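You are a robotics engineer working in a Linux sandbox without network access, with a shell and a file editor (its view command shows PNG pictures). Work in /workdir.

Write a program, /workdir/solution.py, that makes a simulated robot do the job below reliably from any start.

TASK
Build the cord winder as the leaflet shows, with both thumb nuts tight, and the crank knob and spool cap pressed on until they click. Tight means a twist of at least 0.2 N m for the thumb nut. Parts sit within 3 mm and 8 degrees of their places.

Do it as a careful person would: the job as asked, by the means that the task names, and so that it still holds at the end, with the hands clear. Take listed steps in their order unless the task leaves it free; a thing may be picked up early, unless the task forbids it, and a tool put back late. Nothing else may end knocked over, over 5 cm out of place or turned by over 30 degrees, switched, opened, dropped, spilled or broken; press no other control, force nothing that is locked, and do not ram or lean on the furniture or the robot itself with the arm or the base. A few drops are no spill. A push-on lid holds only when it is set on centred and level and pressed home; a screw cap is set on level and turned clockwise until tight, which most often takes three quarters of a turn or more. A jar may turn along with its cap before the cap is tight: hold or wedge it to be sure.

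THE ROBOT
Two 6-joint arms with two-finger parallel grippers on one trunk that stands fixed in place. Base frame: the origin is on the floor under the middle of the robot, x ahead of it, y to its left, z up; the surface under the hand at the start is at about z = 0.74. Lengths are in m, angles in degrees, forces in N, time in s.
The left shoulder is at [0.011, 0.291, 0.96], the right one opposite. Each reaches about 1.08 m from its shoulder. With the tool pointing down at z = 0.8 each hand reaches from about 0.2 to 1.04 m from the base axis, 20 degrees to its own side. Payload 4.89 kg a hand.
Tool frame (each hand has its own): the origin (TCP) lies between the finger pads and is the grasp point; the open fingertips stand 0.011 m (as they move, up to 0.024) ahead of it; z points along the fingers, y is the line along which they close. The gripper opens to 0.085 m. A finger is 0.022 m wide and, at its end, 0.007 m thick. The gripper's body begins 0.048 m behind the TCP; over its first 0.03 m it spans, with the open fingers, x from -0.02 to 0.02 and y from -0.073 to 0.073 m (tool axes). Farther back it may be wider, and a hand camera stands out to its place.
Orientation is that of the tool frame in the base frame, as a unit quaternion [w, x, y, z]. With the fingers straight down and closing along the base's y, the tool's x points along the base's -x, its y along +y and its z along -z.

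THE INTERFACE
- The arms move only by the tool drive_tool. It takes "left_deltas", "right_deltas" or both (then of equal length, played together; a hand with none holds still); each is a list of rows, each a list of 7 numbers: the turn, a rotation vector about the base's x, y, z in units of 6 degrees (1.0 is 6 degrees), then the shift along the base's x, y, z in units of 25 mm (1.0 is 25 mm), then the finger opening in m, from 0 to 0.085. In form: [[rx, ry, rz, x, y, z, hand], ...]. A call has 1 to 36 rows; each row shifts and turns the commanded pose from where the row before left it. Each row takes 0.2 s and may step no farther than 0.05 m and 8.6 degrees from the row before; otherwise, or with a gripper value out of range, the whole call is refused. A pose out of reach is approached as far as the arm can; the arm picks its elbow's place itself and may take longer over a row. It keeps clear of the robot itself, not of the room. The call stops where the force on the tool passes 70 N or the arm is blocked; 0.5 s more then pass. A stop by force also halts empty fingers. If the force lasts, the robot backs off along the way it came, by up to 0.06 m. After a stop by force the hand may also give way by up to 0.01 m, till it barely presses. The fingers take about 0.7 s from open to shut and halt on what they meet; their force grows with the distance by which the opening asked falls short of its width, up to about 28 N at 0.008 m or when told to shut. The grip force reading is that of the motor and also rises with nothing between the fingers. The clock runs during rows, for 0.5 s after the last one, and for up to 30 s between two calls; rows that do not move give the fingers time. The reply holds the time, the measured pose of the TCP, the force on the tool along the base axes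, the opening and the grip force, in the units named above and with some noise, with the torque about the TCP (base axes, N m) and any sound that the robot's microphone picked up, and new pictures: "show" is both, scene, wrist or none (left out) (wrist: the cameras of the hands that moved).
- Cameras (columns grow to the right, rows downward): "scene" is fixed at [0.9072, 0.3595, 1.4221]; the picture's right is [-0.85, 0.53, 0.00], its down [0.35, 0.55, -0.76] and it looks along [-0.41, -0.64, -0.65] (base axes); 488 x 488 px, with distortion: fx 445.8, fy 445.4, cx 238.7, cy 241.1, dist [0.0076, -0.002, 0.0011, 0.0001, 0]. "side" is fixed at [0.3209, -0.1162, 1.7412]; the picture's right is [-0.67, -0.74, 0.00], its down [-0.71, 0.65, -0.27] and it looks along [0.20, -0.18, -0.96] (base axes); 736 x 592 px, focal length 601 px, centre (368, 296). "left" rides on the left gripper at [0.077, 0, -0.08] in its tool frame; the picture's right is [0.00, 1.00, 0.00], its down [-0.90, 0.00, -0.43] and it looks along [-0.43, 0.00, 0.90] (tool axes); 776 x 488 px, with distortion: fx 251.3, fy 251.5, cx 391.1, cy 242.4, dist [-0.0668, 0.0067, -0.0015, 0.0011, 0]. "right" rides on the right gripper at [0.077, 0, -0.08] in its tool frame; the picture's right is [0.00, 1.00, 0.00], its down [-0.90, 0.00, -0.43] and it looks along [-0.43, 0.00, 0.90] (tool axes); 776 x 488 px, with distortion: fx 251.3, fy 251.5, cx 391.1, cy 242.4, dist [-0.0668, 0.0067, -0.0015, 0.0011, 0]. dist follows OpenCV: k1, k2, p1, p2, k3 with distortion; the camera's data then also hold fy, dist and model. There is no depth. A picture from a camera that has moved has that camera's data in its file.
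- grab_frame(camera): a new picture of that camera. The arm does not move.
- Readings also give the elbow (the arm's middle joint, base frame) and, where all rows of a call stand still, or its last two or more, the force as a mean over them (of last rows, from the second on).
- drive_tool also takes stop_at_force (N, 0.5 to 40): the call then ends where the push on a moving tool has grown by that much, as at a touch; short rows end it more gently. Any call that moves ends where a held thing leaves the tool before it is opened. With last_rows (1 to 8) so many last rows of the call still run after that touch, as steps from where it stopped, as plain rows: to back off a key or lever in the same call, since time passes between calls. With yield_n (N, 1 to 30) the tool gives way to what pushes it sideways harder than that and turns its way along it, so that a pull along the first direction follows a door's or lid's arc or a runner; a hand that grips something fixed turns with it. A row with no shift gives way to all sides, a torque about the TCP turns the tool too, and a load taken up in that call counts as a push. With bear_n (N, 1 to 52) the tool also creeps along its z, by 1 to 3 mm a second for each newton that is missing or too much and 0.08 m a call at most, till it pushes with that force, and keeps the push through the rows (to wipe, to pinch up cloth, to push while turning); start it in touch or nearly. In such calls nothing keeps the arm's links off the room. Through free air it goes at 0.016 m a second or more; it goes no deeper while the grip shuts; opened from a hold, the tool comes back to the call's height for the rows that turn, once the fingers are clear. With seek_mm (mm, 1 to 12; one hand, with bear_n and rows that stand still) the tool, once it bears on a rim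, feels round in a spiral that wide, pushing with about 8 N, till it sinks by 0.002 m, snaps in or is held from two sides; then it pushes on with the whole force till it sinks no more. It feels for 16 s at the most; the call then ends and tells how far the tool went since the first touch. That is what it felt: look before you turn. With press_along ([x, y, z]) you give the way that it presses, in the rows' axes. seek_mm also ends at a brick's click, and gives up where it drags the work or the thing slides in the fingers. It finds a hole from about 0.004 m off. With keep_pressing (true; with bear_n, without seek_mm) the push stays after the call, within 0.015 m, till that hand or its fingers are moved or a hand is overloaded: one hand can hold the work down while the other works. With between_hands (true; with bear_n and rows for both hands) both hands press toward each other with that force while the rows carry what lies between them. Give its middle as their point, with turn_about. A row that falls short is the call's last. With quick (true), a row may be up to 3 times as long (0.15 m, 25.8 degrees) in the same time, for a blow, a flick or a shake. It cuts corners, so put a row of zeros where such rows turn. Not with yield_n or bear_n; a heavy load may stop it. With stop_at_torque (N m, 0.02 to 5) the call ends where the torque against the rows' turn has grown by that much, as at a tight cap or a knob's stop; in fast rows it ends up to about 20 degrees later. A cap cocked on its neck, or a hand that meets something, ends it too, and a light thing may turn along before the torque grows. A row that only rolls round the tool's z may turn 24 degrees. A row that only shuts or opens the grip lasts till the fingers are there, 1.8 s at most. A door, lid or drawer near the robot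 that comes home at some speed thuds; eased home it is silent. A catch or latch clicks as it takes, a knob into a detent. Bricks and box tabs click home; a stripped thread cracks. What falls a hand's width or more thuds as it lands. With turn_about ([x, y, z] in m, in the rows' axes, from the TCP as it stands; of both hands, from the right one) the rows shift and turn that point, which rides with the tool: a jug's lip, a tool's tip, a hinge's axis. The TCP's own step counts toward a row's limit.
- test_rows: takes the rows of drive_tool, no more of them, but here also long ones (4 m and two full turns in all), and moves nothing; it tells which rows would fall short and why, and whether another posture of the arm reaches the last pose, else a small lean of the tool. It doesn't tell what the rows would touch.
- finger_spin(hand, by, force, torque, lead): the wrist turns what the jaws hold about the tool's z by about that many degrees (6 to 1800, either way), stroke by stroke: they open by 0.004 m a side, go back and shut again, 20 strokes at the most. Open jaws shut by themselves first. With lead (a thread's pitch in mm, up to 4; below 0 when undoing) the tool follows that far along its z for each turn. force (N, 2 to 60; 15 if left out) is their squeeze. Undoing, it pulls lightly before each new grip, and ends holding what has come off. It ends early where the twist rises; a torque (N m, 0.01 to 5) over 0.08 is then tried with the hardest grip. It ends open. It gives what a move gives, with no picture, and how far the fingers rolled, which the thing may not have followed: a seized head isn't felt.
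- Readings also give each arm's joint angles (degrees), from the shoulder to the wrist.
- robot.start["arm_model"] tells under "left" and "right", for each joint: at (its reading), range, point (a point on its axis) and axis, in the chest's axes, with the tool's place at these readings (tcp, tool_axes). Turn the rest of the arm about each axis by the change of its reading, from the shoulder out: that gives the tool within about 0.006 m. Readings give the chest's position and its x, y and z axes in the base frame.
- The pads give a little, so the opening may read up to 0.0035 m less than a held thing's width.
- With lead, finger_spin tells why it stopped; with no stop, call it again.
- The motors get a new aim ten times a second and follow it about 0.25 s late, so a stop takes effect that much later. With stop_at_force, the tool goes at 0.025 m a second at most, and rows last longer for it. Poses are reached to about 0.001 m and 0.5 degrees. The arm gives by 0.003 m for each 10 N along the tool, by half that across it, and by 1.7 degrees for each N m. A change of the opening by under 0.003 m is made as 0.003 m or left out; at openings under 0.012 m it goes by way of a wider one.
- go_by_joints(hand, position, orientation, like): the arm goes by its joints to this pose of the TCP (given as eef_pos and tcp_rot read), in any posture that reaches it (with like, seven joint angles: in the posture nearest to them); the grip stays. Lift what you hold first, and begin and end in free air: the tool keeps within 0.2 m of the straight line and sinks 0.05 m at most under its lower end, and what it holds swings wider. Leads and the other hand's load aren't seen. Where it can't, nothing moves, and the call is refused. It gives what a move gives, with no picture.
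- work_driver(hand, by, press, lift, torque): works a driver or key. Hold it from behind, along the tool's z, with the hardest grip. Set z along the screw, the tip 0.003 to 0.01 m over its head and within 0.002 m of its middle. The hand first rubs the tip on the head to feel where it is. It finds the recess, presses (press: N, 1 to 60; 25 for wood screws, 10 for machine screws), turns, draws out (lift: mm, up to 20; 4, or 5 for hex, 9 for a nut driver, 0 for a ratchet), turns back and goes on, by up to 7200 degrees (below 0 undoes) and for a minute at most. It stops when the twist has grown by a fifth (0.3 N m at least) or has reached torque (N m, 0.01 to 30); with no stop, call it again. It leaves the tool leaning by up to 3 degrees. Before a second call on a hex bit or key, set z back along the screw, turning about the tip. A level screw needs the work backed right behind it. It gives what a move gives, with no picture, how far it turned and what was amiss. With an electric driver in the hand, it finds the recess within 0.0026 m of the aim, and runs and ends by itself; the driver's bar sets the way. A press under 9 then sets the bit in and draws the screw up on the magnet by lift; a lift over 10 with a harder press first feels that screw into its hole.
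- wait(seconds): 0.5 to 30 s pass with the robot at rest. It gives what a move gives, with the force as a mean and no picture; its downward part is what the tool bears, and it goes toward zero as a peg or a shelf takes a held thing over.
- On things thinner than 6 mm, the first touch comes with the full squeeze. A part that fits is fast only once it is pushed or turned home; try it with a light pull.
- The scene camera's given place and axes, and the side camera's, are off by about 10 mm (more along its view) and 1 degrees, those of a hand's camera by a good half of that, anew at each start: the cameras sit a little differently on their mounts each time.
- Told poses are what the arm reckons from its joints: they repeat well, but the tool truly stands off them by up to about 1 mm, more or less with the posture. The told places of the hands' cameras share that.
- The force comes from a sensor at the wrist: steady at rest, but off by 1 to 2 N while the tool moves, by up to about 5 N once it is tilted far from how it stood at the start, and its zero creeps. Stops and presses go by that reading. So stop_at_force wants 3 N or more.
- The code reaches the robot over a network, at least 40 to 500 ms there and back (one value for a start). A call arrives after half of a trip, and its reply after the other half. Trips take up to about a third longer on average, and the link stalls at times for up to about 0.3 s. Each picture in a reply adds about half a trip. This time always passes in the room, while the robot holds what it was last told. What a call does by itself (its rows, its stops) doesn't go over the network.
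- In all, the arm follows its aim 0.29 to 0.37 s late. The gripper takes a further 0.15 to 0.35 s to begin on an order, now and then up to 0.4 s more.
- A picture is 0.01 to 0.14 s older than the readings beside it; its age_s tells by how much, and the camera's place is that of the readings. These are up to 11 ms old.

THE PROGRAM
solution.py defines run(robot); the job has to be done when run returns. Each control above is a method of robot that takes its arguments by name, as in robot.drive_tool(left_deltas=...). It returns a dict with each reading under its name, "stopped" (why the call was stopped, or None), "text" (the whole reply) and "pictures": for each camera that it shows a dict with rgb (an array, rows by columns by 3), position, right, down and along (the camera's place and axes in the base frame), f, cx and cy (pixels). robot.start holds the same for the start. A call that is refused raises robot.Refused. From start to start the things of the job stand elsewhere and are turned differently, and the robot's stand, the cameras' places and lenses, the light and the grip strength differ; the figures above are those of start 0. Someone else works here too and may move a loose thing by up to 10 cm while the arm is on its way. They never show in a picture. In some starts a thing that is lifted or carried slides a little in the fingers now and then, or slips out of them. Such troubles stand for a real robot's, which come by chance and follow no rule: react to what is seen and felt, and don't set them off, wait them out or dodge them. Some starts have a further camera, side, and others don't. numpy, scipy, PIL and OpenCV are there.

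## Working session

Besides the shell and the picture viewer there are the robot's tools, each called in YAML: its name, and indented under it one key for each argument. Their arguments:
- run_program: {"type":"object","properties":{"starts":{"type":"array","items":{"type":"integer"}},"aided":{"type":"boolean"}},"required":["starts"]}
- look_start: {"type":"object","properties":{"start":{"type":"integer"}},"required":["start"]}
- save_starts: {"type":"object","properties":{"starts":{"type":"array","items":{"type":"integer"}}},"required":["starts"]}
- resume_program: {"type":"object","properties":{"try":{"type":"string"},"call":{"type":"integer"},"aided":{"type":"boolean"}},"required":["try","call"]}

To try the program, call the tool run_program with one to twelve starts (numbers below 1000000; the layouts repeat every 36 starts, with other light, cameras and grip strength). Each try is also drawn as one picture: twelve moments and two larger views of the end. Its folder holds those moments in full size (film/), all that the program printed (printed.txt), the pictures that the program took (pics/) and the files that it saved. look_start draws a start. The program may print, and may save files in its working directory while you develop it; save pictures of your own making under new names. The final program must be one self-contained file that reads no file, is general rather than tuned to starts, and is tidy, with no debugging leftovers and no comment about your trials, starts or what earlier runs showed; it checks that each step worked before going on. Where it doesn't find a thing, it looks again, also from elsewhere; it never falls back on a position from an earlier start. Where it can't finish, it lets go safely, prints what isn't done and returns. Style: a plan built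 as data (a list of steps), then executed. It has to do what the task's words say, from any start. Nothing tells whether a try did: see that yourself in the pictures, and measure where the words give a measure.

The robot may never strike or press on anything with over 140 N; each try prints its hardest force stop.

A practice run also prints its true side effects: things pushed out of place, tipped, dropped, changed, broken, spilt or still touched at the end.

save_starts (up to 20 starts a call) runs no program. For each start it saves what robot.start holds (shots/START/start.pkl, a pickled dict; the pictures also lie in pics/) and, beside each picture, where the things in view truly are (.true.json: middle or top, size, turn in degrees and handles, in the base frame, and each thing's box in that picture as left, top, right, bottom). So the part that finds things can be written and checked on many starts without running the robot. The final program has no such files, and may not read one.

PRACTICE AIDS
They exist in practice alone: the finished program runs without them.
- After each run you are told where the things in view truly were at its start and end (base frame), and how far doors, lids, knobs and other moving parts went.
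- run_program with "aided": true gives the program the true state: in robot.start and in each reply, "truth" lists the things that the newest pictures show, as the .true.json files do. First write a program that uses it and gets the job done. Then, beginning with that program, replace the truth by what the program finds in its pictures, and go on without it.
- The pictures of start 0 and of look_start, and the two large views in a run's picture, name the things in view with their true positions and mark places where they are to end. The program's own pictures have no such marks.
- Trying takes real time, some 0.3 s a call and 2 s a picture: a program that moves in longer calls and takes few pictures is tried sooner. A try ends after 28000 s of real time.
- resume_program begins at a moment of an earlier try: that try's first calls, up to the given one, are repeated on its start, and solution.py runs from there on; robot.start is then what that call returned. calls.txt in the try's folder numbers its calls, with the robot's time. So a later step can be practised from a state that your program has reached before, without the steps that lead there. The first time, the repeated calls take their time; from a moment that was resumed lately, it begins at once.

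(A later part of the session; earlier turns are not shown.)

View /workdir/runs/028_start119/film.png

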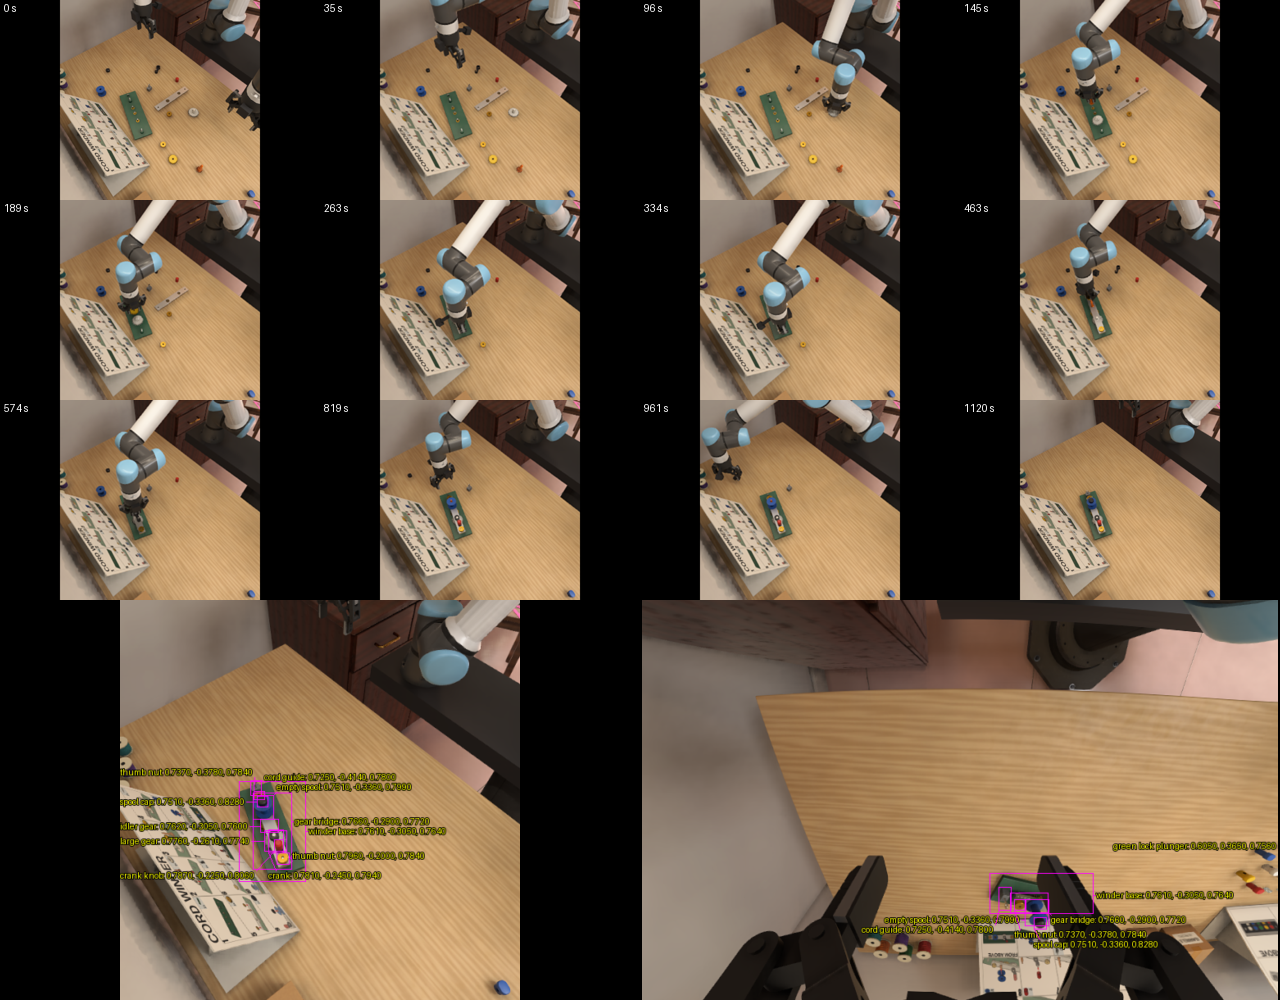

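run_program:
  starts: [124,125,126,127,128,129,130,131]

```text
start 124: the program ran to its end; ended at 939 s after 305 calls; force stops 0; side effects: none; picture: runs/029_start124/film.png
truly, at the start (base frame, m): winder base middle [0.761, -0.245, 0.764], turned -89.0 degrees; large gear middle [0.596, -0.185, 0.758], turned 165.0 degrees; idler gear middle [0.794, 0.047, 0.745], turned 170.0 degrees; spindle gear middle [0.856, -0.163, 0.778], turned -73.0 degrees; gear bridge middle [0.504, -0.021, 0.745], turned 90.0 degrees; crank middle [0.575, -0.452, 0.755], turned -98.0 degrees; empty spool middle [0.713, -0.489, 0.76], turned -44.0 degrees; cord guide middle [0.622, -0.448, 0.766], turned 14.0 degrees; thumb nut middle [0.714, -0.05, 0.747], turned 12.0 degrees; thumb nut middle [0.735, 0.098, 0.747], turned -100.0 degrees; crank knob middle [0.816, -0.481, 0.754], turned -121.0 degrees; spool cap middle [0.802, -0.556, 0.747], turned 71.0 degrees; blue lock plunger middle [0.675, 0.345, 0.756], turned -108.0 degrees; yellow lock plunger middle [0.755, 0.34, 0.756], turned -75.0 degrees; green lock plunger middle [0.655, 0.415, 0.756], turned -84.0 degrees
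truly, at the end (base frame, m): winder base middle [0.762, -0.245, 0.764], turned -89.0 degrees; large gear middle [0.761, -0.198, 0.774], turned -151.0 degrees; idler gear middle [0.762, -0.245, 0.76], turned 113.0 degrees; spindle gear middle [0.762, -0.277, 0.793], turned -85.0 degrees; gear bridge middle [0.762, -0.228, 0.772], turned -89.0 degrees; crank middle [0.761, -0.181, 0.794], turned 88.0 degrees; empty spool middle [0.763, -0.277, 0.799], turned -27.0 degrees; cord guide middle [0.764, -0.36, 0.78], turned 88.0 degrees; thumb nut middle [0.76, -0.134, 0.784], turned -120.0 degrees; thumb nut middle [0.763, -0.322, 0.784], turned -90.0 degrees; crank knob middle [0.762, -0.161, 0.806], turned -93.0 degrees; spool cap middle [0.762, -0.277, 0.828], turned 93.0 degrees; nest plate middle [0.628, 0.605, 0.747], turned -92.0 degrees; green lock plunger middle [0.655, 0.415, 0.756], turned -84.0 degrees
Setback: the idler gear slipped from the fingers.
Setback: the thumb nut slipped from the fingers.
The cord winder is built.

start 125: the program ran to its end; ended at 1101 s after 351 calls; force stops 0; side effects: none; picture: runs/029_start125/film.png
truly, at the start (base frame, m): winder base middle [0.763, -0.334, 0.764], turned 102.0 degrees; large gear middle [0.526, -0.005, 0.758], turned -169.0 degrees; idler gear middle [0.799, 0.139, 0.745], turned 65.0 degrees; spindle gear middle [0.582, -0.244, 0.778], turned -43.0 degrees; gear bridge middle [0.502, -0.414, 0.745], turned 92.0 degrees; crank middle [0.736, -0.099, 0.755], turned 9.0 degrees; empty spool middle [0.646, -0.657, 0.76], turned -36.0 degrees; cord guide middle [0.747, -0.576, 0.766], turned 159.0 degrees; thumb nut middle [0.665, -0.089, 0.747], turned 94.0 degrees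; thumb nut middle [0.764, -0.025, 0.747], turned -28.0 degrees; crank knob middle [0.648, -0.385, 0.754], turned -84.0 degrees; spool cap middle [0.717, -0.519, 0.747], turned 79.0 degrees; blue lock plunger middle [0.675, 0.295, 0.756], turned -108.0 degrees; yellow lock plunger middle [0.755, 0.29, 0.756], turned -75.0 degrees; green lock plunger middle [0.655, 0.365, 0.756], turned -84.0 degrees; white lock plunger middle [0.735, 0.365, 0.756], turned -80.0 degrees
truly, at the end (base frame, m): winder base middle [0.762, -0.334, 0.764], turned 102.0 degrees; large gear middle [0.772, -0.38, 0.774], turned -78.0 degrees; idler gear middle [0.762, -0.334, 0.76], turned 93.0 degrees; spindle gear middle [0.756, -0.303, 0.793], turned -19.0 degrees; gear bridge middle [0.766, -0.35, 0.772], turned 102.0 degrees; crank middle [0.776, -0.396, 0.794], turned -78.0 degrees; empty spool middle [0.755, -0.302, 0.799], turned -20.0 degrees; cord guide middle [0.738, -0.221, 0.78], turned 102.0 degrees; thumb nut middle [0.786, -0.443, 0.784], turned -168.0 degrees; thumb nut middle [0.746, -0.259, 0.784], turned -2.0 degrees; crank knob middle [0.78, -0.416, 0.806], turned -93.0 degrees; spool cap middle [0.756, -0.303, 0.828], turned 95.0 degrees; nest plate middle [0.628, 0.555, 0.747], turned -92.0 degrees; green lock plunger middle [0.655, 0.365, 0.756], turned -84.0 degrees
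Setback: the spindle gear has slid in the fingers.
Setback: the idler gear has slid in the fingers.
Setback: the thumb nut slipped from the fingers.
Setback: the thumb nut slipped from the fingers.
The cord winder is built.

start 126: the program ran to its end; ended at 1370 s after 420 calls; force stops 0; side effects: none; picture: runs/029_start126/film.png
truly, at the start (base frame, m): winder base middle [0.802, -0.2, 0.764], turned -89.0 degrees; large gear middle [0.676, -0.353, 0.758], turned -42.0 degrees; idler gear middle [0.81, 0.01, 0.745], turned 85.0 degrees; spindle gear middle [0.891, -0.185, 0.778], turned -153.0 degrees; gear bridge middle [0.597, -0.163, 0.745], turned -140.0 degrees; crank middle [0.821, -0.537, 0.755], turned 43.0 degrees; empty spool middle [0.62, -0.568, 0.76], turned 123.0 degrees; cord guide middle [0.865, -0.446, 0.766], turned -96.0 degrees; thumb nut middle [0.84, 0.178, 0.747], turned 35.0 degrees; thumb nut middle [0.953, 0.112, 0.747], turned 100.0 degrees; crank knob middle [0.66, -0.507, 0.754], turned -82.0 degrees; spool cap middle [0.648, -0.433, 0.747], turned -151.0 degrees; blue lock plunger middle [0.725, 0.345, 0.756], turned -108.0 degrees; yellow lock plunger middle [0.805, 0.34, 0.756], turned -75.0 degrees; green lock plunger middle [0.705, 0.415, 0.756], turned -84.0 degrees
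truly, at the end (base frame, m): winder base middle [0.803, -0.201, 0.764], turned -89.0 degrees; large gear middle [0.802, -0.154, 0.774], turned -89.0 degrees; idler gear middle [0.802, -0.2, 0.76], turned -173.0 degrees; spindle gear middle [0.803, -0.233, 0.793], turned -144.0 degrees; gear bridge middle [0.802, -0.184, 0.772], turned -89.0 degrees; crank middle [0.802, -0.137, 0.793], turned 91.0 degrees; empty spool middle [0.803, -0.233, 0.799], turned 96.0 degrees; cord guide middle [0.804, -0.316, 0.78], turned -90.0 degrees; thumb nut middle [0.801, -0.09, 0.784], turned 101.0 degrees; thumb nut middle [0.803, -0.278, 0.784], turned 142.0 degrees; crank knob middle [0.801, -0.117, 0.806], turned -66.0 degrees; spool cap middle [0.803, -0.233, 0.828], turned -123.0 degrees; nest plate middle [0.678, 0.605, 0.747], turned -92.0 degrees
Setback: the bridge has slid in the fingers.
Setback: the bridge slipped from the fingers.
Setback: the crank slipped from the fingers.
Setback: the crank knob does not find its seat.
Setback: the spool cap does not find its seat.
The cord winder is built.

start 127: the program ran to its end; ended at 801 s after 293 calls; force stops 0; side effects: none; picture: runs/029_start127/film.png
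truly, at the start (base frame, m): winder base middle [0.839, -0.279, 0.764], turned -88.0 degrees; large gear middle [0.715, -0.024, 0.758], turned -135.0 degrees; idler gear middle [0.833, 0.022, 0.745], turned 122.0 degrees; spindle gear middle [0.819, -0.099, 0.778], turned -89.0 degrees; gear bridge middle [0.689, -0.257, 0.745], turned 97.0 degrees; crank middle [0.614, -0.352, 0.755], turned 22.0 degrees; empty spool middle [0.707, -0.516, 0.76], turned 80.0 degrees; cord guide middle [0.931, -0.271, 0.766], turned -115.0 degrees; thumb nut middle [0.955, 0.056, 0.747], turned -169.0 degrees; thumb nut middle [0.93, -0.139, 0.747], turned -49.0 degrees; crank knob middle [0.622, -0.478, 0.754], turned 68.0 degrees; spool cap middle [0.85, -0.634, 0.747], turned 154.0 degrees
truly, at the end (base frame, m): winder base middle [0.839, -0.279, 0.764], turned -88.0 degrees; large gear middle [0.838, -0.232, 0.774], turned -88.0 degrees; idler gear middle [0.84, -0.279, 0.76], turned 119.0 degrees; spindle gear middle [0.84, -0.311, 0.793], turned -90.0 degrees; gear bridge middle [0.839, -0.262, 0.772], turned -89.0 degrees; crank middle [0.838, -0.215, 0.794], turned 91.0 degrees; empty spool middle [0.84, -0.311, 0.799], turned 90.0 degrees; cord guide middle [0.843, -0.394, 0.78], turned -90.0 degrees; thumb nut middle [0.841, -0.356, 0.784], turned -110.0 degrees; thumb nut middle [0.836, -0.168, 0.784], turned 136.0 degrees; crank knob middle [0.837, -0.195, 0.806], turned 77.0 degrees; spool cap middle [0.84, -0.311, 0.828], turned 158.0 degrees; mug middle [0.08, -0.8, 0.907], turned 110.0 degrees
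The cord winder is built.

start 128: the program ran to its end; ended at 3438 s after 564 calls; force stops 0; side effects: none; picture: runs/029_start128/film.png
truly, at the start (base frame, m): winder base middle [0.69, -0.27, 0.764], turned -90.0 degrees; large gear middle [0.842, 0.097, 0.758], turned 85.0 degrees; idler gear middle [0.53, -0.109, 0.745], turned 93.0 degrees; spindle gear middle [0.762, -0.037, 0.778], turned -55.0 degrees; gear bridge middle [0.551, -0.275, 0.745], turned 122.0 degrees; crank middle [0.792, -0.575, 0.755], turned -42.0 degrees; empty spool middle [0.8, -0.32, 0.76], turned 115.0 degrees; cord guide middle [0.676, -0.652, 0.766], turned -30.0 degrees; thumb nut middle [0.802, -0.104, 0.747], turned 113.0 degrees; thumb nut middle [0.698, 0.02, 0.747], turned -14.0 degrees; crank knob middle [0.776, -0.382, 0.754], turned 74.0 degrees; spool cap middle [0.739, -0.443, 0.747], turned -75.0 degrees; blue lock plunger middle [0.625, 0.295, 0.756], turned -108.0 degrees; yellow lock plunger middle [0.705, 0.29, 0.756], turned -75.0 degrees; green lock plunger middle [0.605, 0.365, 0.756], turned -84.0 degrees; white lock plunger middle [0.685, 0.365, 0.756], turned -80.0 degrees
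truly, at the end (base frame, m): winder base middle [0.69, -0.27, 0.764], turned -90.0 degrees; large gear middle [0.69, -0.223, 0.774], turned 90.0 degrees; idler gear middle [0.69, -0.27, 0.76], turned 117.0 degrees; spindle gear middle [0.69, -0.302, 0.793], turned -91.0 degrees; gear bridge middle [0.69, -0.252, 0.772], turned -90.0 degrees; crank middle [0.792, -0.575, 0.755], turned -42.0 degrees; empty spool middle [0.8, -0.32, 0.76], turned 115.0 degrees; cord guide middle [0.676, -0.652, 0.766], turned -30.0 degrees; thumb nut middle [0.69, -0.159, 0.784], turned -31.0 degrees; thumb nut middle [0.698, 0.02, 0.747], turned -14.0 degrees; crank knob middle [0.776, -0.382, 0.754], turned 74.0 degrees; spool cap middle [0.739, -0.443, 0.747], turned -75.0 degrees; nest plate middle [0.578, 0.555, 0.747], turned -92.0 degrees; green lock plunger middle [0.605, 0.365, 0.756], turned -84.0 degrees
Setback: the thumb nut is not where it was.
Setback: the left hand did not get where it was sent.
Setback: the left hand did not get where it was sent.
Setback: the left hand did not get where it was sent.
Setback: the thumb nut is not to be found.
Setback: the thumb nut is not to be found.
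Setback: the thumb nut is not to be found.
Setback: the thumb nut is not to be found.
Setback: the thumb nut is not to be found.
Setback: the left hand did not get where it was sent.
Setback: the thumb nut is not to be found.
Setback: the thumb nut is not to be found.
Stopped: no attempt worked. Not done: screw_on thumb nut, put_on crank, press_on crank knob, put_on spool, press_on spool cap, put_on cord guide, inspect winder

start 129: the program ran to its end; ended at 838 s after 297 calls; force stops 0; side effects: none; picture: runs/029_start129/film.png
truly, at the start (base frame, m): winder base middle [0.79, -0.22, 0.764], turned -90.0 degrees; large gear middle [0.732, 0.007, 0.758], turned 85.0 degrees; idler gear middle [0.883, -0.182, 0.745], turned 20.0 degrees; spindle gear middle [0.972, 0.056, 0.778], turned -161.0 degrees; gear bridge middle [0.617, -0.137, 0.745], turned -33.0 degrees; crank middle [0.861, -0.493, 0.755], turned 151.0 degrees; empty spool middle [0.557, -0.281, 0.76], turned -158.0 degrees; cord guide middle [0.702, -0.561, 0.766], turned -66.0 degrees; thumb nut middle [0.823, 0.14, 0.747], turned -39.0 degrees; thumb nut middle [0.886, -0.289, 0.747], turned 158.0 degrees; crank knob middle [0.984, -0.453, 0.754], turned -140.0 degrees; spool cap middle [0.875, -0.395, 0.747], turned -113.0 degrees; blue lock plunger middle [0.725, 0.345, 0.756], turned -108.0 degrees
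truly, at the end (base frame, m): winder base middle [0.791, -0.22, 0.764], turned -90.0 degrees; large gear middle [0.791, -0.173, 0.774], turned -31.0 degrees; idler gear middle [0.791, -0.22, 0.76], turned 80.0 degrees; spindle gear middle [0.791, -0.252, 0.793], turned -153.0 degrees; gear bridge middle [0.791, -0.203, 0.772], turned -90.0 degrees; crank middle [0.791, -0.156, 0.794], turned 88.0 degrees; empty spool middle [0.791, -0.253, 0.799], turned -92.0 degrees; cord guide middle [0.791, -0.335, 0.78], turned -91.0 degrees; thumb nut middle [0.79, -0.297, 0.784], turned 17.0 degrees; thumb nut middle [0.791, -0.109, 0.784], turned -100.0 degrees; crank knob middle [0.792, -0.136, 0.806], turned -123.0 degrees; spool cap middle [0.791, -0.252, 0.828], turned -118.0 degrees
The cord winder is built.

start 130: the program ran to its end; ended at 1047 s after 313 calls; force stops 0; side effects: none; picture: runs/029_start130/film.png
truly, at the start (base frame, m): winder base middle [0.741, -0.254, 0.764], turned -91.0 degrees; large gear middle [0.611, -0.023, 0.758], turned 58.0 degrees; idler gear middle [0.641, -0.213, 0.745], turned -158.0 degrees; spindle gear middle [0.598, -0.146, 0.778], turned -109.0 degrees; gear bridge middle [0.52, -0.384, 0.745], turned -51.0 degrees; crank middle [0.835, -0.462, 0.755], turned 86.0 degrees; empty spool middle [0.775, -0.551, 0.76], turned -89.0 degrees; cord guide middle [0.862, -0.182, 0.766], turned 158.0 degrees; thumb nut middle [0.921, 0.068, 0.747], turned -19.0 degrees; thumb nut middle [0.826, -0.279, 0.747], turned 103.0 degrees; crank knob middle [0.718, -0.539, 0.754], turned 164.0 degrees; spool cap middle [0.964, -0.495, 0.747], turned 32.0 degrees; blue lock plunger middle [0.675, 0.345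, 0.756], turned -108.0 degrees; yellow lock plunger middle [0.755, 0.34, 0.756], turned -75.0 degrees; green lock plunger middle [0.655, 0.415, 0.756], turned -84.0 degrees; white lock plunger middle [0.735, 0.415, 0.756], turned -80.0 degrees
truly, at the end (base frame, m): winder base middle [0.741, -0.254, 0.764], turned -91.0 degrees; large gear middle [0.742, -0.207, 0.774], turned 89.0 degrees; idler gear middle [0.741, -0.254, 0.76], turned -118.0 degrees; spindle gear middle [0.741, -0.287, 0.793], turned -93.0 degrees; gear bridge middle [0.742, -0.237, 0.772], turned -91.0 degrees; crank middle [0.743, -0.19, 0.794], turned 88.0 degrees; empty spool middle [0.741, -0.287, 0.799], turned 29.0 degrees; cord guide middle [0.862, -0.182, 0.766], turned 158.0 degrees; thumb nut middle [0.739, -0.331, 0.784], turned -151.0 degrees; thumb nut middle [0.744, -0.143, 0.784], turned -127.0 degrees; crank knob middle [0.744, -0.17, 0.806], turned -180.0 degrees; spool cap middle [0.964, -0.495, 0.747], turned 32.0 degrees; nest plate middle [0.628, 0.605, 0.747], turned -92.0 degrees; green lock plunger middle [0.655, 0.415, 0.756], turned -84.0 degrees
Setback: the bridge slipped from the fingers.
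Setback: the right hand did not get where it was sent.
Setback: the right hand did not get where it was sent.
Setback: the right hand did not get where it was sent.
Setback: the right hand did not get where it was sent.
Setback: the right hand did not get where it was sent.
Setback: the right hand did not get where it was sent.
Setback: the right hand did not get where it was sent.
Setback: the right hand did not get where it was sent.
Setback: the right hand did not get where it was sent.
Setback: the right hand did not get where it was sent.
Setback: the right hand did not get where it was sent.
Setback: the right hand did not get where it was sent.
Stopped: no attempt worked. Not done: press_on spool cap, put_on cord guide, inspect winder

start 131: the program ran to its end; ended at 898 s after 312 calls; force stops 0; side effects: none; picture: runs/029_start131/film.png
truly, at the start (base frame, m): winder base middle [0.766, -0.277, 0.764], turned -77.0 degrees; large gear middle [0.912, 0.038, 0.758], turned -148.0 degrees; idler gear middle [0.796, 0.126, 0.745], turned 44.0 degrees; spindle gear middle [0.84, -0.06, 0.778], turned 139.0 degrees; gear bridge middle [0.604, -0.456, 0.745], turned 93.0 degrees; crank middle [0.568, -0.249, 0.755], turned -82.0 degrees; empty spool middle [0.821, -0.516, 0.76], turned -146.0 degrees; cord guide middle [0.661, -0.484, 0.766], turned 140.0 degrees; thumb nut middle [0.881, -0.179, 0.747], turned 23.0 degrees; thumb nut middle [0.847, 0.203, 0.747], turned 22.0 degrees; crank knob middle [0.899, -0.531, 0.754], turned 19.0 degrees; spool cap middle [0.905, -0.445, 0.747], turned -113.0 degrees; blue lock plunger middle [0.725, 0.345, 0.756], turned -108.0 degrees; yellow lock plunger middle [0.805, 0.34,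 0.756], turned -75.0 degrees; green lock plunger middle [0.705, 0.415, 0.756], turned -84.0 degrees; white lock plunger middle [0.785, 0.415, 0.756], turned -80.0 degrees
truly, at the end (base frame, m): winder base middle [0.766, -0.276, 0.764], turned -77.0 degrees; large gear middle [0.755, -0.231, 0.774], turned 161.0 degrees; spindle gear middle [0.774, -0.307, 0.793], turned 104.0 degrees; gear bridge middle [0.762, -0.259, 0.772], turned -77.0 degrees; crank middle [0.752, -0.214, 0.793], turned 101.0 degrees; empty spool middle [0.774, -0.307, 0.799], turned -141.0 degrees; cord guide middle [0.793, -0.388, 0.78], turned 103.0 degrees; thumb nut middle [0.74, -0.168, 0.784], turned -137.0 degrees; thumb nut middle [0.784, -0.351, 0.784], turned -166.0 degrees; crank knob middle [0.748, -0.194, 0.806], turned 54.0 degrees; spool cap middle [0.774, -0.307, 0.828], turned -109.0 degrees; nest plate middle [0.678, 0.605, 0.747], turned -92.0 degrees
Setback: the fingers did not close on the idler gear as they should.
The cord winder is built.
```

```bash
cd /workdir; wc -l src/*.py; cat build.sh; cat src/a*.py src/b*.py 2>/dev/null | head -420
```

```text
  324 src/a_geometry.py
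  256 src/b_vision.py
  249 src/c_finding.py
  154 src/d_hand.py
  166 src/e_planning.py
  303 src/f_bench.py
  360 src/g_build.py
 1812 total
#!/bin/sh
# ./build.sh            -> final solution.py ;  ./build.sh dev [state.pkl] [extra.py] -> with logging
cd /workdir; cat src/*.py > solution.py
if [ "$1" = dev ]; then cat dev/wrap.py >> solution.py
  [ -n "$2" ] && echo "_RESUME='/workdir/$2'" >> solution.py
  [ -n "$3" ] && cat $3 >> solution.py
fi
python -m py_compile solution.py; rm -rf __pycache__
"""Builds the cord winder as its leaflet shows.

The hand cameras find each part by fitting a model of its edges to the pictures. PLAN, at the end of this file, lists
the leaflet's steps; each is checked by touch, sound or sight, and tried again after a setback.
"""
import contextlib
import functools
import re
from typing import NamedTuple

import cv2
import numpy as np
from scipy import ndimage
from scipy.spatial import ConvexHull
from scipy.spatial.transform import Rotation

MM = 0.001
TABLE = 0.74
UP = np.array([0.0, 0.0, 1.0])


def cheapest(options):
    """The option whose first entry, its cost, is the least."""
    return min(options, key=lambda option: option[0], default=(np.inf, None))


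def likeliest(fits):
    """The fit whose first entry, its merit, is the greatest."""
    return max(fits, key=lambda entry: entry[0], default=(0, None))


# ---------------------------------------------------------------- poses

def pose(place=(0, 0, 0), yaw=0.0, axes=None):
    """A 4x4 pose from a place and either a turn about z (degrees) or a matrix of axes."""
    out = np.eye(4)
    out[:3, :3] = Rotation.from_euler("z", yaw, degrees=True).as_matrix() if axes is None else axes
    out[:3, 3] = place
    return out


def inverse(frame):
    return np.linalg.inv(frame)


def apply(frame, points):
    return np.asarray(points, float) @ frame[:3, :3].T + frame[:3, 3]


def nudged(frame, step):
    """The pose shifted by step[:3] and turned about its own origin by the rotation vector step[3:]."""
    return pose(frame[:3, 3] + step[:3], axes=cv2.Rodrigues(np.asarray(step[3:], float))[0] @ frame[:3, :3])


def yaw_of(frame):
    return float(np.degrees(np.arctan2(frame[1, 0], frame[0, 0])))


def lean_of(frame):
    return float(np.degrees(np.arccos(np.clip(frame[2, 2], -1, 1))))


def wrap(angle, period=360.0):
    return (angle + period / 2) % period - period / 2


def heading(degrees):
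    return np.array([np.cos(np.radians(degrees)), np.sin(np.radians(degrees)), 0.0])


def unit(vectors):
    return vectors / np.maximum(np.linalg.norm(vectors, axis=-1, keepdims=True), 1e-12)


def turn_between(start, end):
    """The rotation vector of the least turn that takes one direction into another."""
    axis = np.cross(start, end)
    return unit(axis) * np.arctan2(np.linalg.norm(axis), start @ end)


def raised(frame, height):
    return pose(height * UP) @ frame


# ---------------------------------------------------------------- shapes (drawn in mm)

def ring(radius, z, x=0.0, y=0.0, sides=36, phase=0.0):
    angles = np.radians(phase) + np.arange(sides) * 2 * np.pi / sides
    return np.c_[x + radius * np.cos(angles), y + radius * np.sin(angles), np.full(sides, float(z))]


def lathe(profile, x=0.0, y=0.0, sides=36):
    """A convex turned solid, as its rings, from (radius, height) pairs."""
    return np.array([ring(radius, z, x, y, sides) for radius, z in profile])


def block(profile, x=0.0, y=0.0):
    """A convex solid of rectangular section from (length, width, height) triples."""
    corners = np.array([[1, -1], [1, 1], [-1, 1], [-1, -1]]) / 2
    return np.array([np.c_[corners * [length, width] + [x, y], np.full(4, float(z))]
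                     for length, width, z in profile])


def teeth(count, root, tip, thick, height):
    """The pointed teeth of a gear, the first along x."""
    outline = np.array([[root - 0.5, -thick / 2], [tip, -0.25], [tip, 0.25], [root - 0.5, thick / 2]])
    tooth = np.array([np.c_[outline, np.full(4, float(z))] for z in (0, height)])
    return [apply(pose(yaw=360 * k / count), tooth) for k in range(count)]


OUTLINE, CREASES, GLINTS = range(3)


class Shape:
    """Convex solids, dull or shiny, and the rims of holes in them, with points sampled along all edges."""

    def __init__(self, solids, holes=(), spacing=1.5, shiny=()):
        self.solids = [np.asarray(solid) * MM for solid in [*solids, *shiny]]
        self.holes = [np.asarray(hole) * MM for hole in holes]
        edges, planes = [], []
        for rings in self.solids:
            after = np.roll(rings, -1, axis=1)
            walls = unit(np.cross(after[:-1] - rings[:-1], rings[1:] - rings[:-1]))
            axis = unit(np.cross(rings[0, 1] - rings[0, 0], rings[0, 2] - rings[0, 1]))
            lid = np.tile(axis, (1, rings.shape[1], 1))
            faces = np.concatenate([-lid, walls, lid])
            glints, rounded = len(planes) >= len(solids), rings.shape[1] > 8
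            edges.append((rings, after, faces[:-1], faces[1:], glints, glints))
            edges.append((rings[:-1], rings[1:], walls, np.roll(walls, 1, axis=1), glints or rounded, glints))
            normals = np.vstack([walls.reshape(-1, 3), -axis, axis])
            anchors = np.vstack([rings[:-1].reshape(-1, 3), rings[0, 0], rings[-1, 0]])
            planes.append(np.c_[normals, (normals * anchors).sum(1)])
        for rim in self.holes:
            facing = np.tile(unit(np.cross(rim[1] - rim[0], rim[2] - rim[1])), (len(rim), 1))
            edges.append((rim, np.roll(rim, -1, axis=0), facing, -facing, False, False))
        start, end, first, second = (np.vstack([edge[k].reshape(-1, 3) for edge in edges]) for k in range(4))
        smooth, glints = (np.concatenate([np.full(edge[0].size // 3, edge[k]) for edge in edges]) for k in (4, 5))
        length = np.linalg.norm(end - start, axis=1)
        counts = np.maximum(1, np.round(length / (spacing * MM))).astype(int)
        owner = np.repeat(np.arange(len(counts)), counts)
        share = np.concatenate([(np.arange(count) + 0.5) / count for count in counts])
        self.points = start[owner] + share[:, None] * (end - start)[owner]
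        self.tangents = unit(end - start)[owner]
        self.stretch = (length / counts)[owner]
        self.first, self.second, self.smooth, self.glints = first[owner], second[owner], smooth[owner], glints[owner]
        self.on_rim = owner >= len(counts) - sum(len(rim) for rim in self.holes)
        self.planes = np.vstack(planes).astype(np.float32)
        self.groups = np.cumsum([0] + [len(group) for group in planes[:-1]])
        self.corners = np.vstack([solid.reshape(-1, 3) for solid in self.solids])
        self.middle = (self.corners.min(0) + self.corners.max(0)) / 2
        self.radius = np.linalg.norm(self.corners - self.middle, axis=1).max()

    def skin(self):
        """Points about 3 mm apart on all faces."""
        faces = []
        for rings in self.solids:
            lids = np.broadcast_to(rings.mean(1, keepdims=True), rings.shape)
            mesh = np.concatenate([lids[:1], rings, lids[-1:]])
            mesh = np.concatenate([mesh, mesh[:, :1]], axis=1)
            for band in (mesh[k:k + 2] for k in range(len(mesh) - 1)):
                splits = [np.ceil(np.linalg.norm(np.diff(band, axis=k), axis=2).max() / (3 * MM)) for k in (0, 1)]
                counts = np.multiply(splits, np.subtract(band.shape[:2], 1)) + 1
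                faces.append(ndimage.zoom(band, (*counts / band.shape[:2], 1), order=1, mode="nearest").reshape(-1, 3))
        points = np.vstack(faces)
        return points[np.unique(np.round(points / (2 * MM)), axis=0, return_index=True)[1]]

    def bulk(self):
        """The corners of each solid that is neither a tooth nor a pin, and the centre of their mass."""
        solids = [solid.reshape(-1, 3) for solid in self.solids]
        solids = [solid for solid in solids if ConvexHull(solid).volume > (8 * MM) ** 3]
        volumes = [ConvexHull(solid).volume for solid in solids]
        return solids, np.average([solid.mean(0) for solid in solids], 0, volumes)

    def rests(self):
        """The planes on which it lies at rest: outward normal and offset."""
        planes, centre = ConvexHull(self.corners).equations, self.bulk[1]
        feet = centre - (planes @ np.r_[centre, 1])[:, None] * planes[:, :3]
        return planes[(feet @ planes[:, :3].T + planes[:, 3]).max(1) < 0.01 * MM]

    def hides(self, points, eye, grown=-0.15 * MM):
        """Which points the solids hide from the eye; both are given in the shape's frame."""
        normals, offsets = self.planes[:, :3], self.planes[:, 3] + grown
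        room = offsets - points.astype(np.float32) @ normals.T
        slope = (eye - points).astype(np.float32) @ normals.T
        reach = room / np.where(np.abs(slope) < 1e-9, 1e-9, slope)
        enters = np.maximum.reduceat(np.where(slope <= -1e-9, reach, 0), self.groups, axis=1)
        leaves = np.minimum.reduceat(np.where(slope > -1e-9, reach, 1), self.groups, axis=1)
        return (np.maximum(enters, 0) < np.minimum(leaves, 1)).any(1)

    def seen_from(self, eye, detail):
        """The indices of the edge points that show from the eye: outline and rims, then creases, then what is shiny."""
        first = ((eye - self.points) * self.first).sum(1) > 0
        second = ((eye - self.points) * self.second).sum(1) > 0
        shown = np.where(self.on_rim, first, (first ^ second) | ((detail >= CREASES) & first & ~self.smooth))
        index = np.flatnonzero(shown & ((detail >= GLINTS) | ~self.glints))
        return index[~self.hides(self.points[index], eye)]

    def distance(self, points):
        """How far each point lies outside the solids, at the least."""
        beyond = points.astype(np.float32) @ self.planes[:, :3].T - self.planes[:, 3]
        return np.maximum.reduceat(beyond, self.groups, axis=1).min(1)


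def hexagon(flats, z):
    return ring(flats / np.sqrt(3), z, sides=6)


def bore(rim, height=None):
    """The rims of a hole that goes up from the underside, and through if the part's height is given."""
    return [rim[::-1]] + ([] if height is None else [rim + height * UP])


def slab(outline, half_width):
    """A convex outline in the y-z plane, drawn out along x."""
    return np.array([np.c_[np.full(len(outline), x), outline] for x in (-half_width, half_width)])


GEAR_AXES = {"large gear": -47.0, "idler gear": -0.4, "spindle gear": 32.1}
STUDS = (-111.0, 77.0)
TAB = 115.0
CRANK_ARM = 36.0

SHAPES = {
    "base": Shape(
        [block([(268.8, 89.2, 3), (268.8, 89.2, 13.5)]), block([(6, 12, 13.5), (6, 12, 28.5), (4, 10, 30)], TAB)]
        + [lathe([(8, 13.5), (8, 15.3)], x) for x in GEAR_AXES.values()]
        + [lathe([(3.9, 15.3), (3.9, top - 2), (2.5, top)], x, sides=24)
           for x, top in zip(GEAR_AXES.values(), (34.2, 26.6, 34.2))]
        + [lathe([(8.8, 13.5), (8.8, 27)], x) for x in STUDS]
        + [lathe([(3, 27), (3, 47.6), (1.8, 49.1)], x, sides=24) for x in STUDS], spacing=2),
    "large gear": Shape(
        [lathe([(23.7, 0), (23.7, 10.1)], sides=52), lathe([(8.8, 10.1), (8.8, 22.5)]),
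         [hexagon(12, 22.5), hexagon(12, 33.3), hexagon(8.1, 36.5)]] + teeth(26, 23.7, 27.8, 2.2, 10.1),
        bore(ring(4.2, 0, sides=24)), 2),
    "idler gear": Shape(
        [lathe([(17.7, 0), (17.7, 10)], sides=40)] + teeth(20, 17.7, 21.8, 2.0, 10),
        bore(ring(4.2, 0, sides=24), 10), 2),
    "spindle gear": Shape(
        [lathe([(9.6, 0), (9.6, 10)]), lathe([(8, 10), (8, 22.5)]),
         [hexagon(10, 22.5), hexagon(10, 61.6), hexagon(6, 64.3)],
         lathe([(3, 64.3), (3, 74), (2, 75.5)], sides=24)] + teeth(12, 9.6, 13.8, 1.6, 10),
        bore(ring(4.2, 0, sides=24)), 2),
    "bridge": Shape(
        [block([(215.9, 31.7, 0), (215.9, 31.7, 10)])],
        [rim for radius, x in ((3.5, -94), (9.7, -30), (8.7, 49.1), (3.5, 94))
         for rim in bore(ring(radius, 0, x), 10)], 2),
    "thumb nut": Shape(
        [lathe([(12.7, 4), (12.7, 14), (12.1, 15.1)]), lathe([(8, 0), (8, 4)])], bore(ring(3.1, 0, sides=24), 15.1)),
    "crank": Shape(
        [lathe([(11.9, 0), (11.9, 14.1)]), lathe([(8.9, 0), (8.9, 14.1)], CRANK_ARM),
         block([(22, 13.9, 1.4), (22, 13.9, 11.5)], 20),
         lathe([(3, 14.1), (3, 28.7), (1.8, 30.2)], CRANK_ARM, sides=24)],
        bore(hexagon(14.4, 0), 14.1)),
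    "crank knob": Shape([lathe([(9.3, 0), (9.3, 24.1), (6.1, 28.2)])], bore(ring(3.2, 0, sides=24))),
    "spool": Shape(
        [lathe([(22.9, 0), (22.9, 3.1)], sides=48), lathe([(10.9, 3.1), (10.9, 37.1)]),
         lathe([(22.9, 37.1), (22.9, 40.2)], sides=48)], bore(hexagon(12.3, 0), 40.2)),
    "spool cap": Shape([lathe([(11.85, 0), (11.85, 11.8), (9.1, 15.1)])], bore(ring(3.2, 0, sides=24))),
    "cord guide": Shape(
        [block([(17.7, 23.7, 0), (17.7, 23.7, 22.6)])], bore(block([(7, 13, 0)])[0]), spacing=1,
        shiny=[lathe([(2, 22.6), (2, 37)], sides=8), slab(ring(7.8, 0, y=43.9, sides=12)[:, :2], 1.4)]),
    "leaflet": Shape([slab([(-96, 0), (95, 0), (58, 265), (55, 265)], 210)], spacing=6),
}


def fingertip(opening):
    """How far the fingertips stand ahead of the tool's origin; they swing on an arc."""
    return 0.0238 - 0.057 + np.sqrt(0.057 ** 2 - (opening / 2 - 0.006) ** 2)


@functools.cache
def gripper(opening_mm):
    """The gripper with its camera, in the tool frame."""
    half, tip = opening_mm / 2, fingertip(opening_mm * MM) / MM
    finger = [([(half, tip - 37.5), (half + 7.5, tip - 37.5), (half + 7.5, tip), (half, tip)], 11),
              ([(half + 7.5, tip - 38), (half + 15, tip - 38), (half + 15, tip - 5), (half + 7.5, tip - 5)], 8),
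              ([(1, -88), (max(half + 38, 73), tip - 101), (half + 38, tip - 46), (half + 15, tip - 38),
                (half + 1, tip - 38)], 17)]
    solids = [apply(pose(yaw=turn), slab(outline, width)) for outline, width in finger for turn in (0, 180)]
    solids += [block([(40, 90, -100), (40, 90, -80), (40, 50, -50)]), lathe([(42, -290), (42, -100)], sides=12),
               block([(28, 40, -127), (28, 40, -85)], -44), block([(40, 30, -122), (40, 30, -86)], 87)]
    return Shape(solids, spacing=6)


LOST, ROUGHLY, CLOSELY = range(3)


class Thing:
    """Something on the table, in the hand or on the winder, its pose, and how well that is known."""

    def __init__(self, kind, frame, known=ROUGHLY):
        self.kind, self.frame, self.shape, self.known = kind, frame, SHAPES[kind], known

    @property
    def middle(self):
        return apply(self.frame, self.shape.middle)

    @property
    def centre(self):
        return apply(self.frame, self.shape.bulk[1])

    @property
    def foot(self):
        return apply(self.frame, self.shape.corners)[:, 2].min()

    def turned(self, turn):
        """Its like, turned about its centre by a rotation vector."""
        return Thing(self.kind, nudged(pose(self.centre), np.r_[0, 0, 0, turn]) @ pose(-self.centre) @ self.frame)

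    def settled(self):
        """Its like, at rest on the table in the nearest pose in which it can rest."""
        downs = self.shape.rests[:, :3] @ self.frame[:3, :3].T
        like = self.turned(turn_between(downs[downs[:, 2].argmin()], -UP))
        return Thing(self.kind, raised(like.frame, TABLE - like.foot))

    def at_rest(self, tolerance=2 * MM):
        return np.linalg.norm(apply(self.frame - self.settled().frame, self.shape.corners), axis=1).max() < tolerance

    def stands(self):
        """Whether it is known to stand upright on the table."""
        return self.known != LOST and lean_of(self.frame) < 0.5 and abs(self.frame[2, 3] - TABLE) < 0.5 * MM


# ---------------------------------------------------------------- pictures

CAMERA_IN_TOOL = pose((0.0765, 0, -0.0802), axes=np.array([[0, -0.9026, -0.4305], [1, 0, 0], [0, -0.4305, 0.9026]]))
MOUNT_SPREAD = np.r_[[6 * MM] * 3, [np.radians(0.7)] * 3]
WOOD = (4.85, 0.23, 0.35)
# The tone of each paint against the table (see View.tone), and how far it scatters.
PAINTS = {
    "wood": ((0, 0, 0), (0.35, 0.035, 0.055)),
    "green": ((-0.5, -0.45, -0.11), (0.35, 0.11, 0.07)),
    "white": ((0.2, -0.165, -0.27), (0.35, 0.05, 0.06)),
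    "grey": ((-0.35, -0.13, -0.24), (0.27, 0.06, 0.08)),
    "black": ((-1.2, -0.07, -0.16), (0.3, 0.08, 0.15)),
    "yellow": ((-0.3, 0.06, 0.8), (0.45, 0.08, 0.3)),
    "orange": ((-0.7, 0.48, 0.55), (0.35, 0.1, 0.3)),
    "red": ((-0.8, 0.85, -0.02), (0.35, 0.18, 0.15)),
    "blue": ((-0.55, -0.57, -0.85), (0.4, 0.16, 0.14)),
}


def spread(shift_mm=(0, 0, 0), turn_degrees=(0, 0, 0)):
    return np.r_[np.multiply(shift_mm, MM), np.radians(turn_degrees)]


ON_TABLE = spread((10, 10, 0), (0, 0, 15))
NEAR_BY = spread((2, 2, 0), (0, 0, 3))
ANYHOW = spread((6, 6, 6), (12, 12, 12))
NARROW, WIDE = (2, 1.5), (6, 4, 2.5, 1.5)


class Mount:
    """How a hand's camera sits off its told place, as a step in the camera's own frame."""

    def __init__(self):
        self.step = np.zeros(6)
        self.doubt = 8 * MM


class View:
    """A picture of a hand's camera, with the geometry to look things up in it."""

    def __init__(self, picture, mount, opening):
        self.image = cv2.GaussianBlur(picture["rgb"].astype(np.float32), (0, 0), 0.6)
        self.matrix = np.array([[picture["f"], 0, picture["cx"]],
                                [0, picture.get("fy", picture["f"]), picture["cy"]], [0, 0, 1]])
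        self.distortion = np.array(picture.get("dist", np.zeros(5)), float)
        left, _, right = np.linalg.svd(np.c_[picture["right"], picture["down"], picture["along"]])
        self.told = pose(picture["position"], axes=left @ right)
        self.tool = self.told @ inverse(CAMERA_IN_TOOL)
        self.mount, self.gripper = mount, gripper(round(opening / MM))

    @property
    def camera(self):
        return self.told @ nudged(np.eye(4), self.mount.step)

    def project(self, points):
        """Pixels of points; what lies far outside the lens's field lands outside the picture."""
        local = apply(inverse(self.camera), points)
        x, y = (local[..., k] / np.maximum(local[..., 2], 1e-3) for k in (0, 1))
        k1, k2, p1, p2, k3 = self.distortion
        square = np.minimum(x * x + y * y, 5.0)
        radial = 1 + square * (k1 + square * (k2 + square * k3))
        x, y = np.clip(x, -3, 3), np.clip(y, -3, 3)
        bent = np.stack([x * radial + 2 * p1 * x * y + p2 * (square + 2 * x * x),
                         y * radial + 2 * p2 * x * y + p1 * (square + 2 * y * y)], axis=-1)
        return bent * np.diag(self.matrix)[:2] + self.matrix[:2, 2]

    def on_plane(self, pixels, height):
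        """Where the rays through these pixels meet a level plane."""
        flat = cv2.undistortPointsIter(np.asarray(pixels, float).reshape(-1, 1, 2), self.matrix, self.distortion,
                                       None, None, (cv2.TERM_CRITERIA_COUNT, 20, 0))[:, 0]
        camera = self.camera
        rays = np.c_[flat, np.ones(len(flat))] @ camera[:3, :3].T
        return camera[:3, 3] + rays * ((height - camera[2, 3]) / np.minimum(rays[:, 2:], -0.05))

    def shows(self, points, blockers=(), border=6):
        """Which points lie in the picture and behind neither the fingers nor the blockers."""
        pixels = self.project(points)
        shown = ((pixels > border) & (pixels < np.array(self.image.shape[1::-1]) - border)).all(1)
        eye = self.camera[:3, 3]
        covers = [(self.gripper, self.tool, self.mount.doubt)] + [(thing.shape, thing.frame, MM) for thing in blockers]
        for shape, frame, margin in covers:
            back = inverse(frame)
            local, local_eye = apply(back, points), apply(back, eye)
            aside = np.linalg.norm(np.cross(unit(local - local_eye), shape.middle - local_eye), axis=1)
            index = np.flatnonzero(shown & (aside < shape.radius + margin))
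            if len(index):
                near_eye = local[index] + 0.8 * (local_eye - local[index])
                shown[index] = ~shape.hides(local[index], near_eye if shape is self.gripper else local_eye, margin)
        return shown

    def tone(self):
        """Each pixel's brightness, red over green and green over blue, as logarithms and relative to the table."""
        tone = cv2.transform(np.log(self.image + 4), np.array([[1 / 3, 1 / 3, 1 / 3], [1, -1, 0], [0, 1, -1]]))
```

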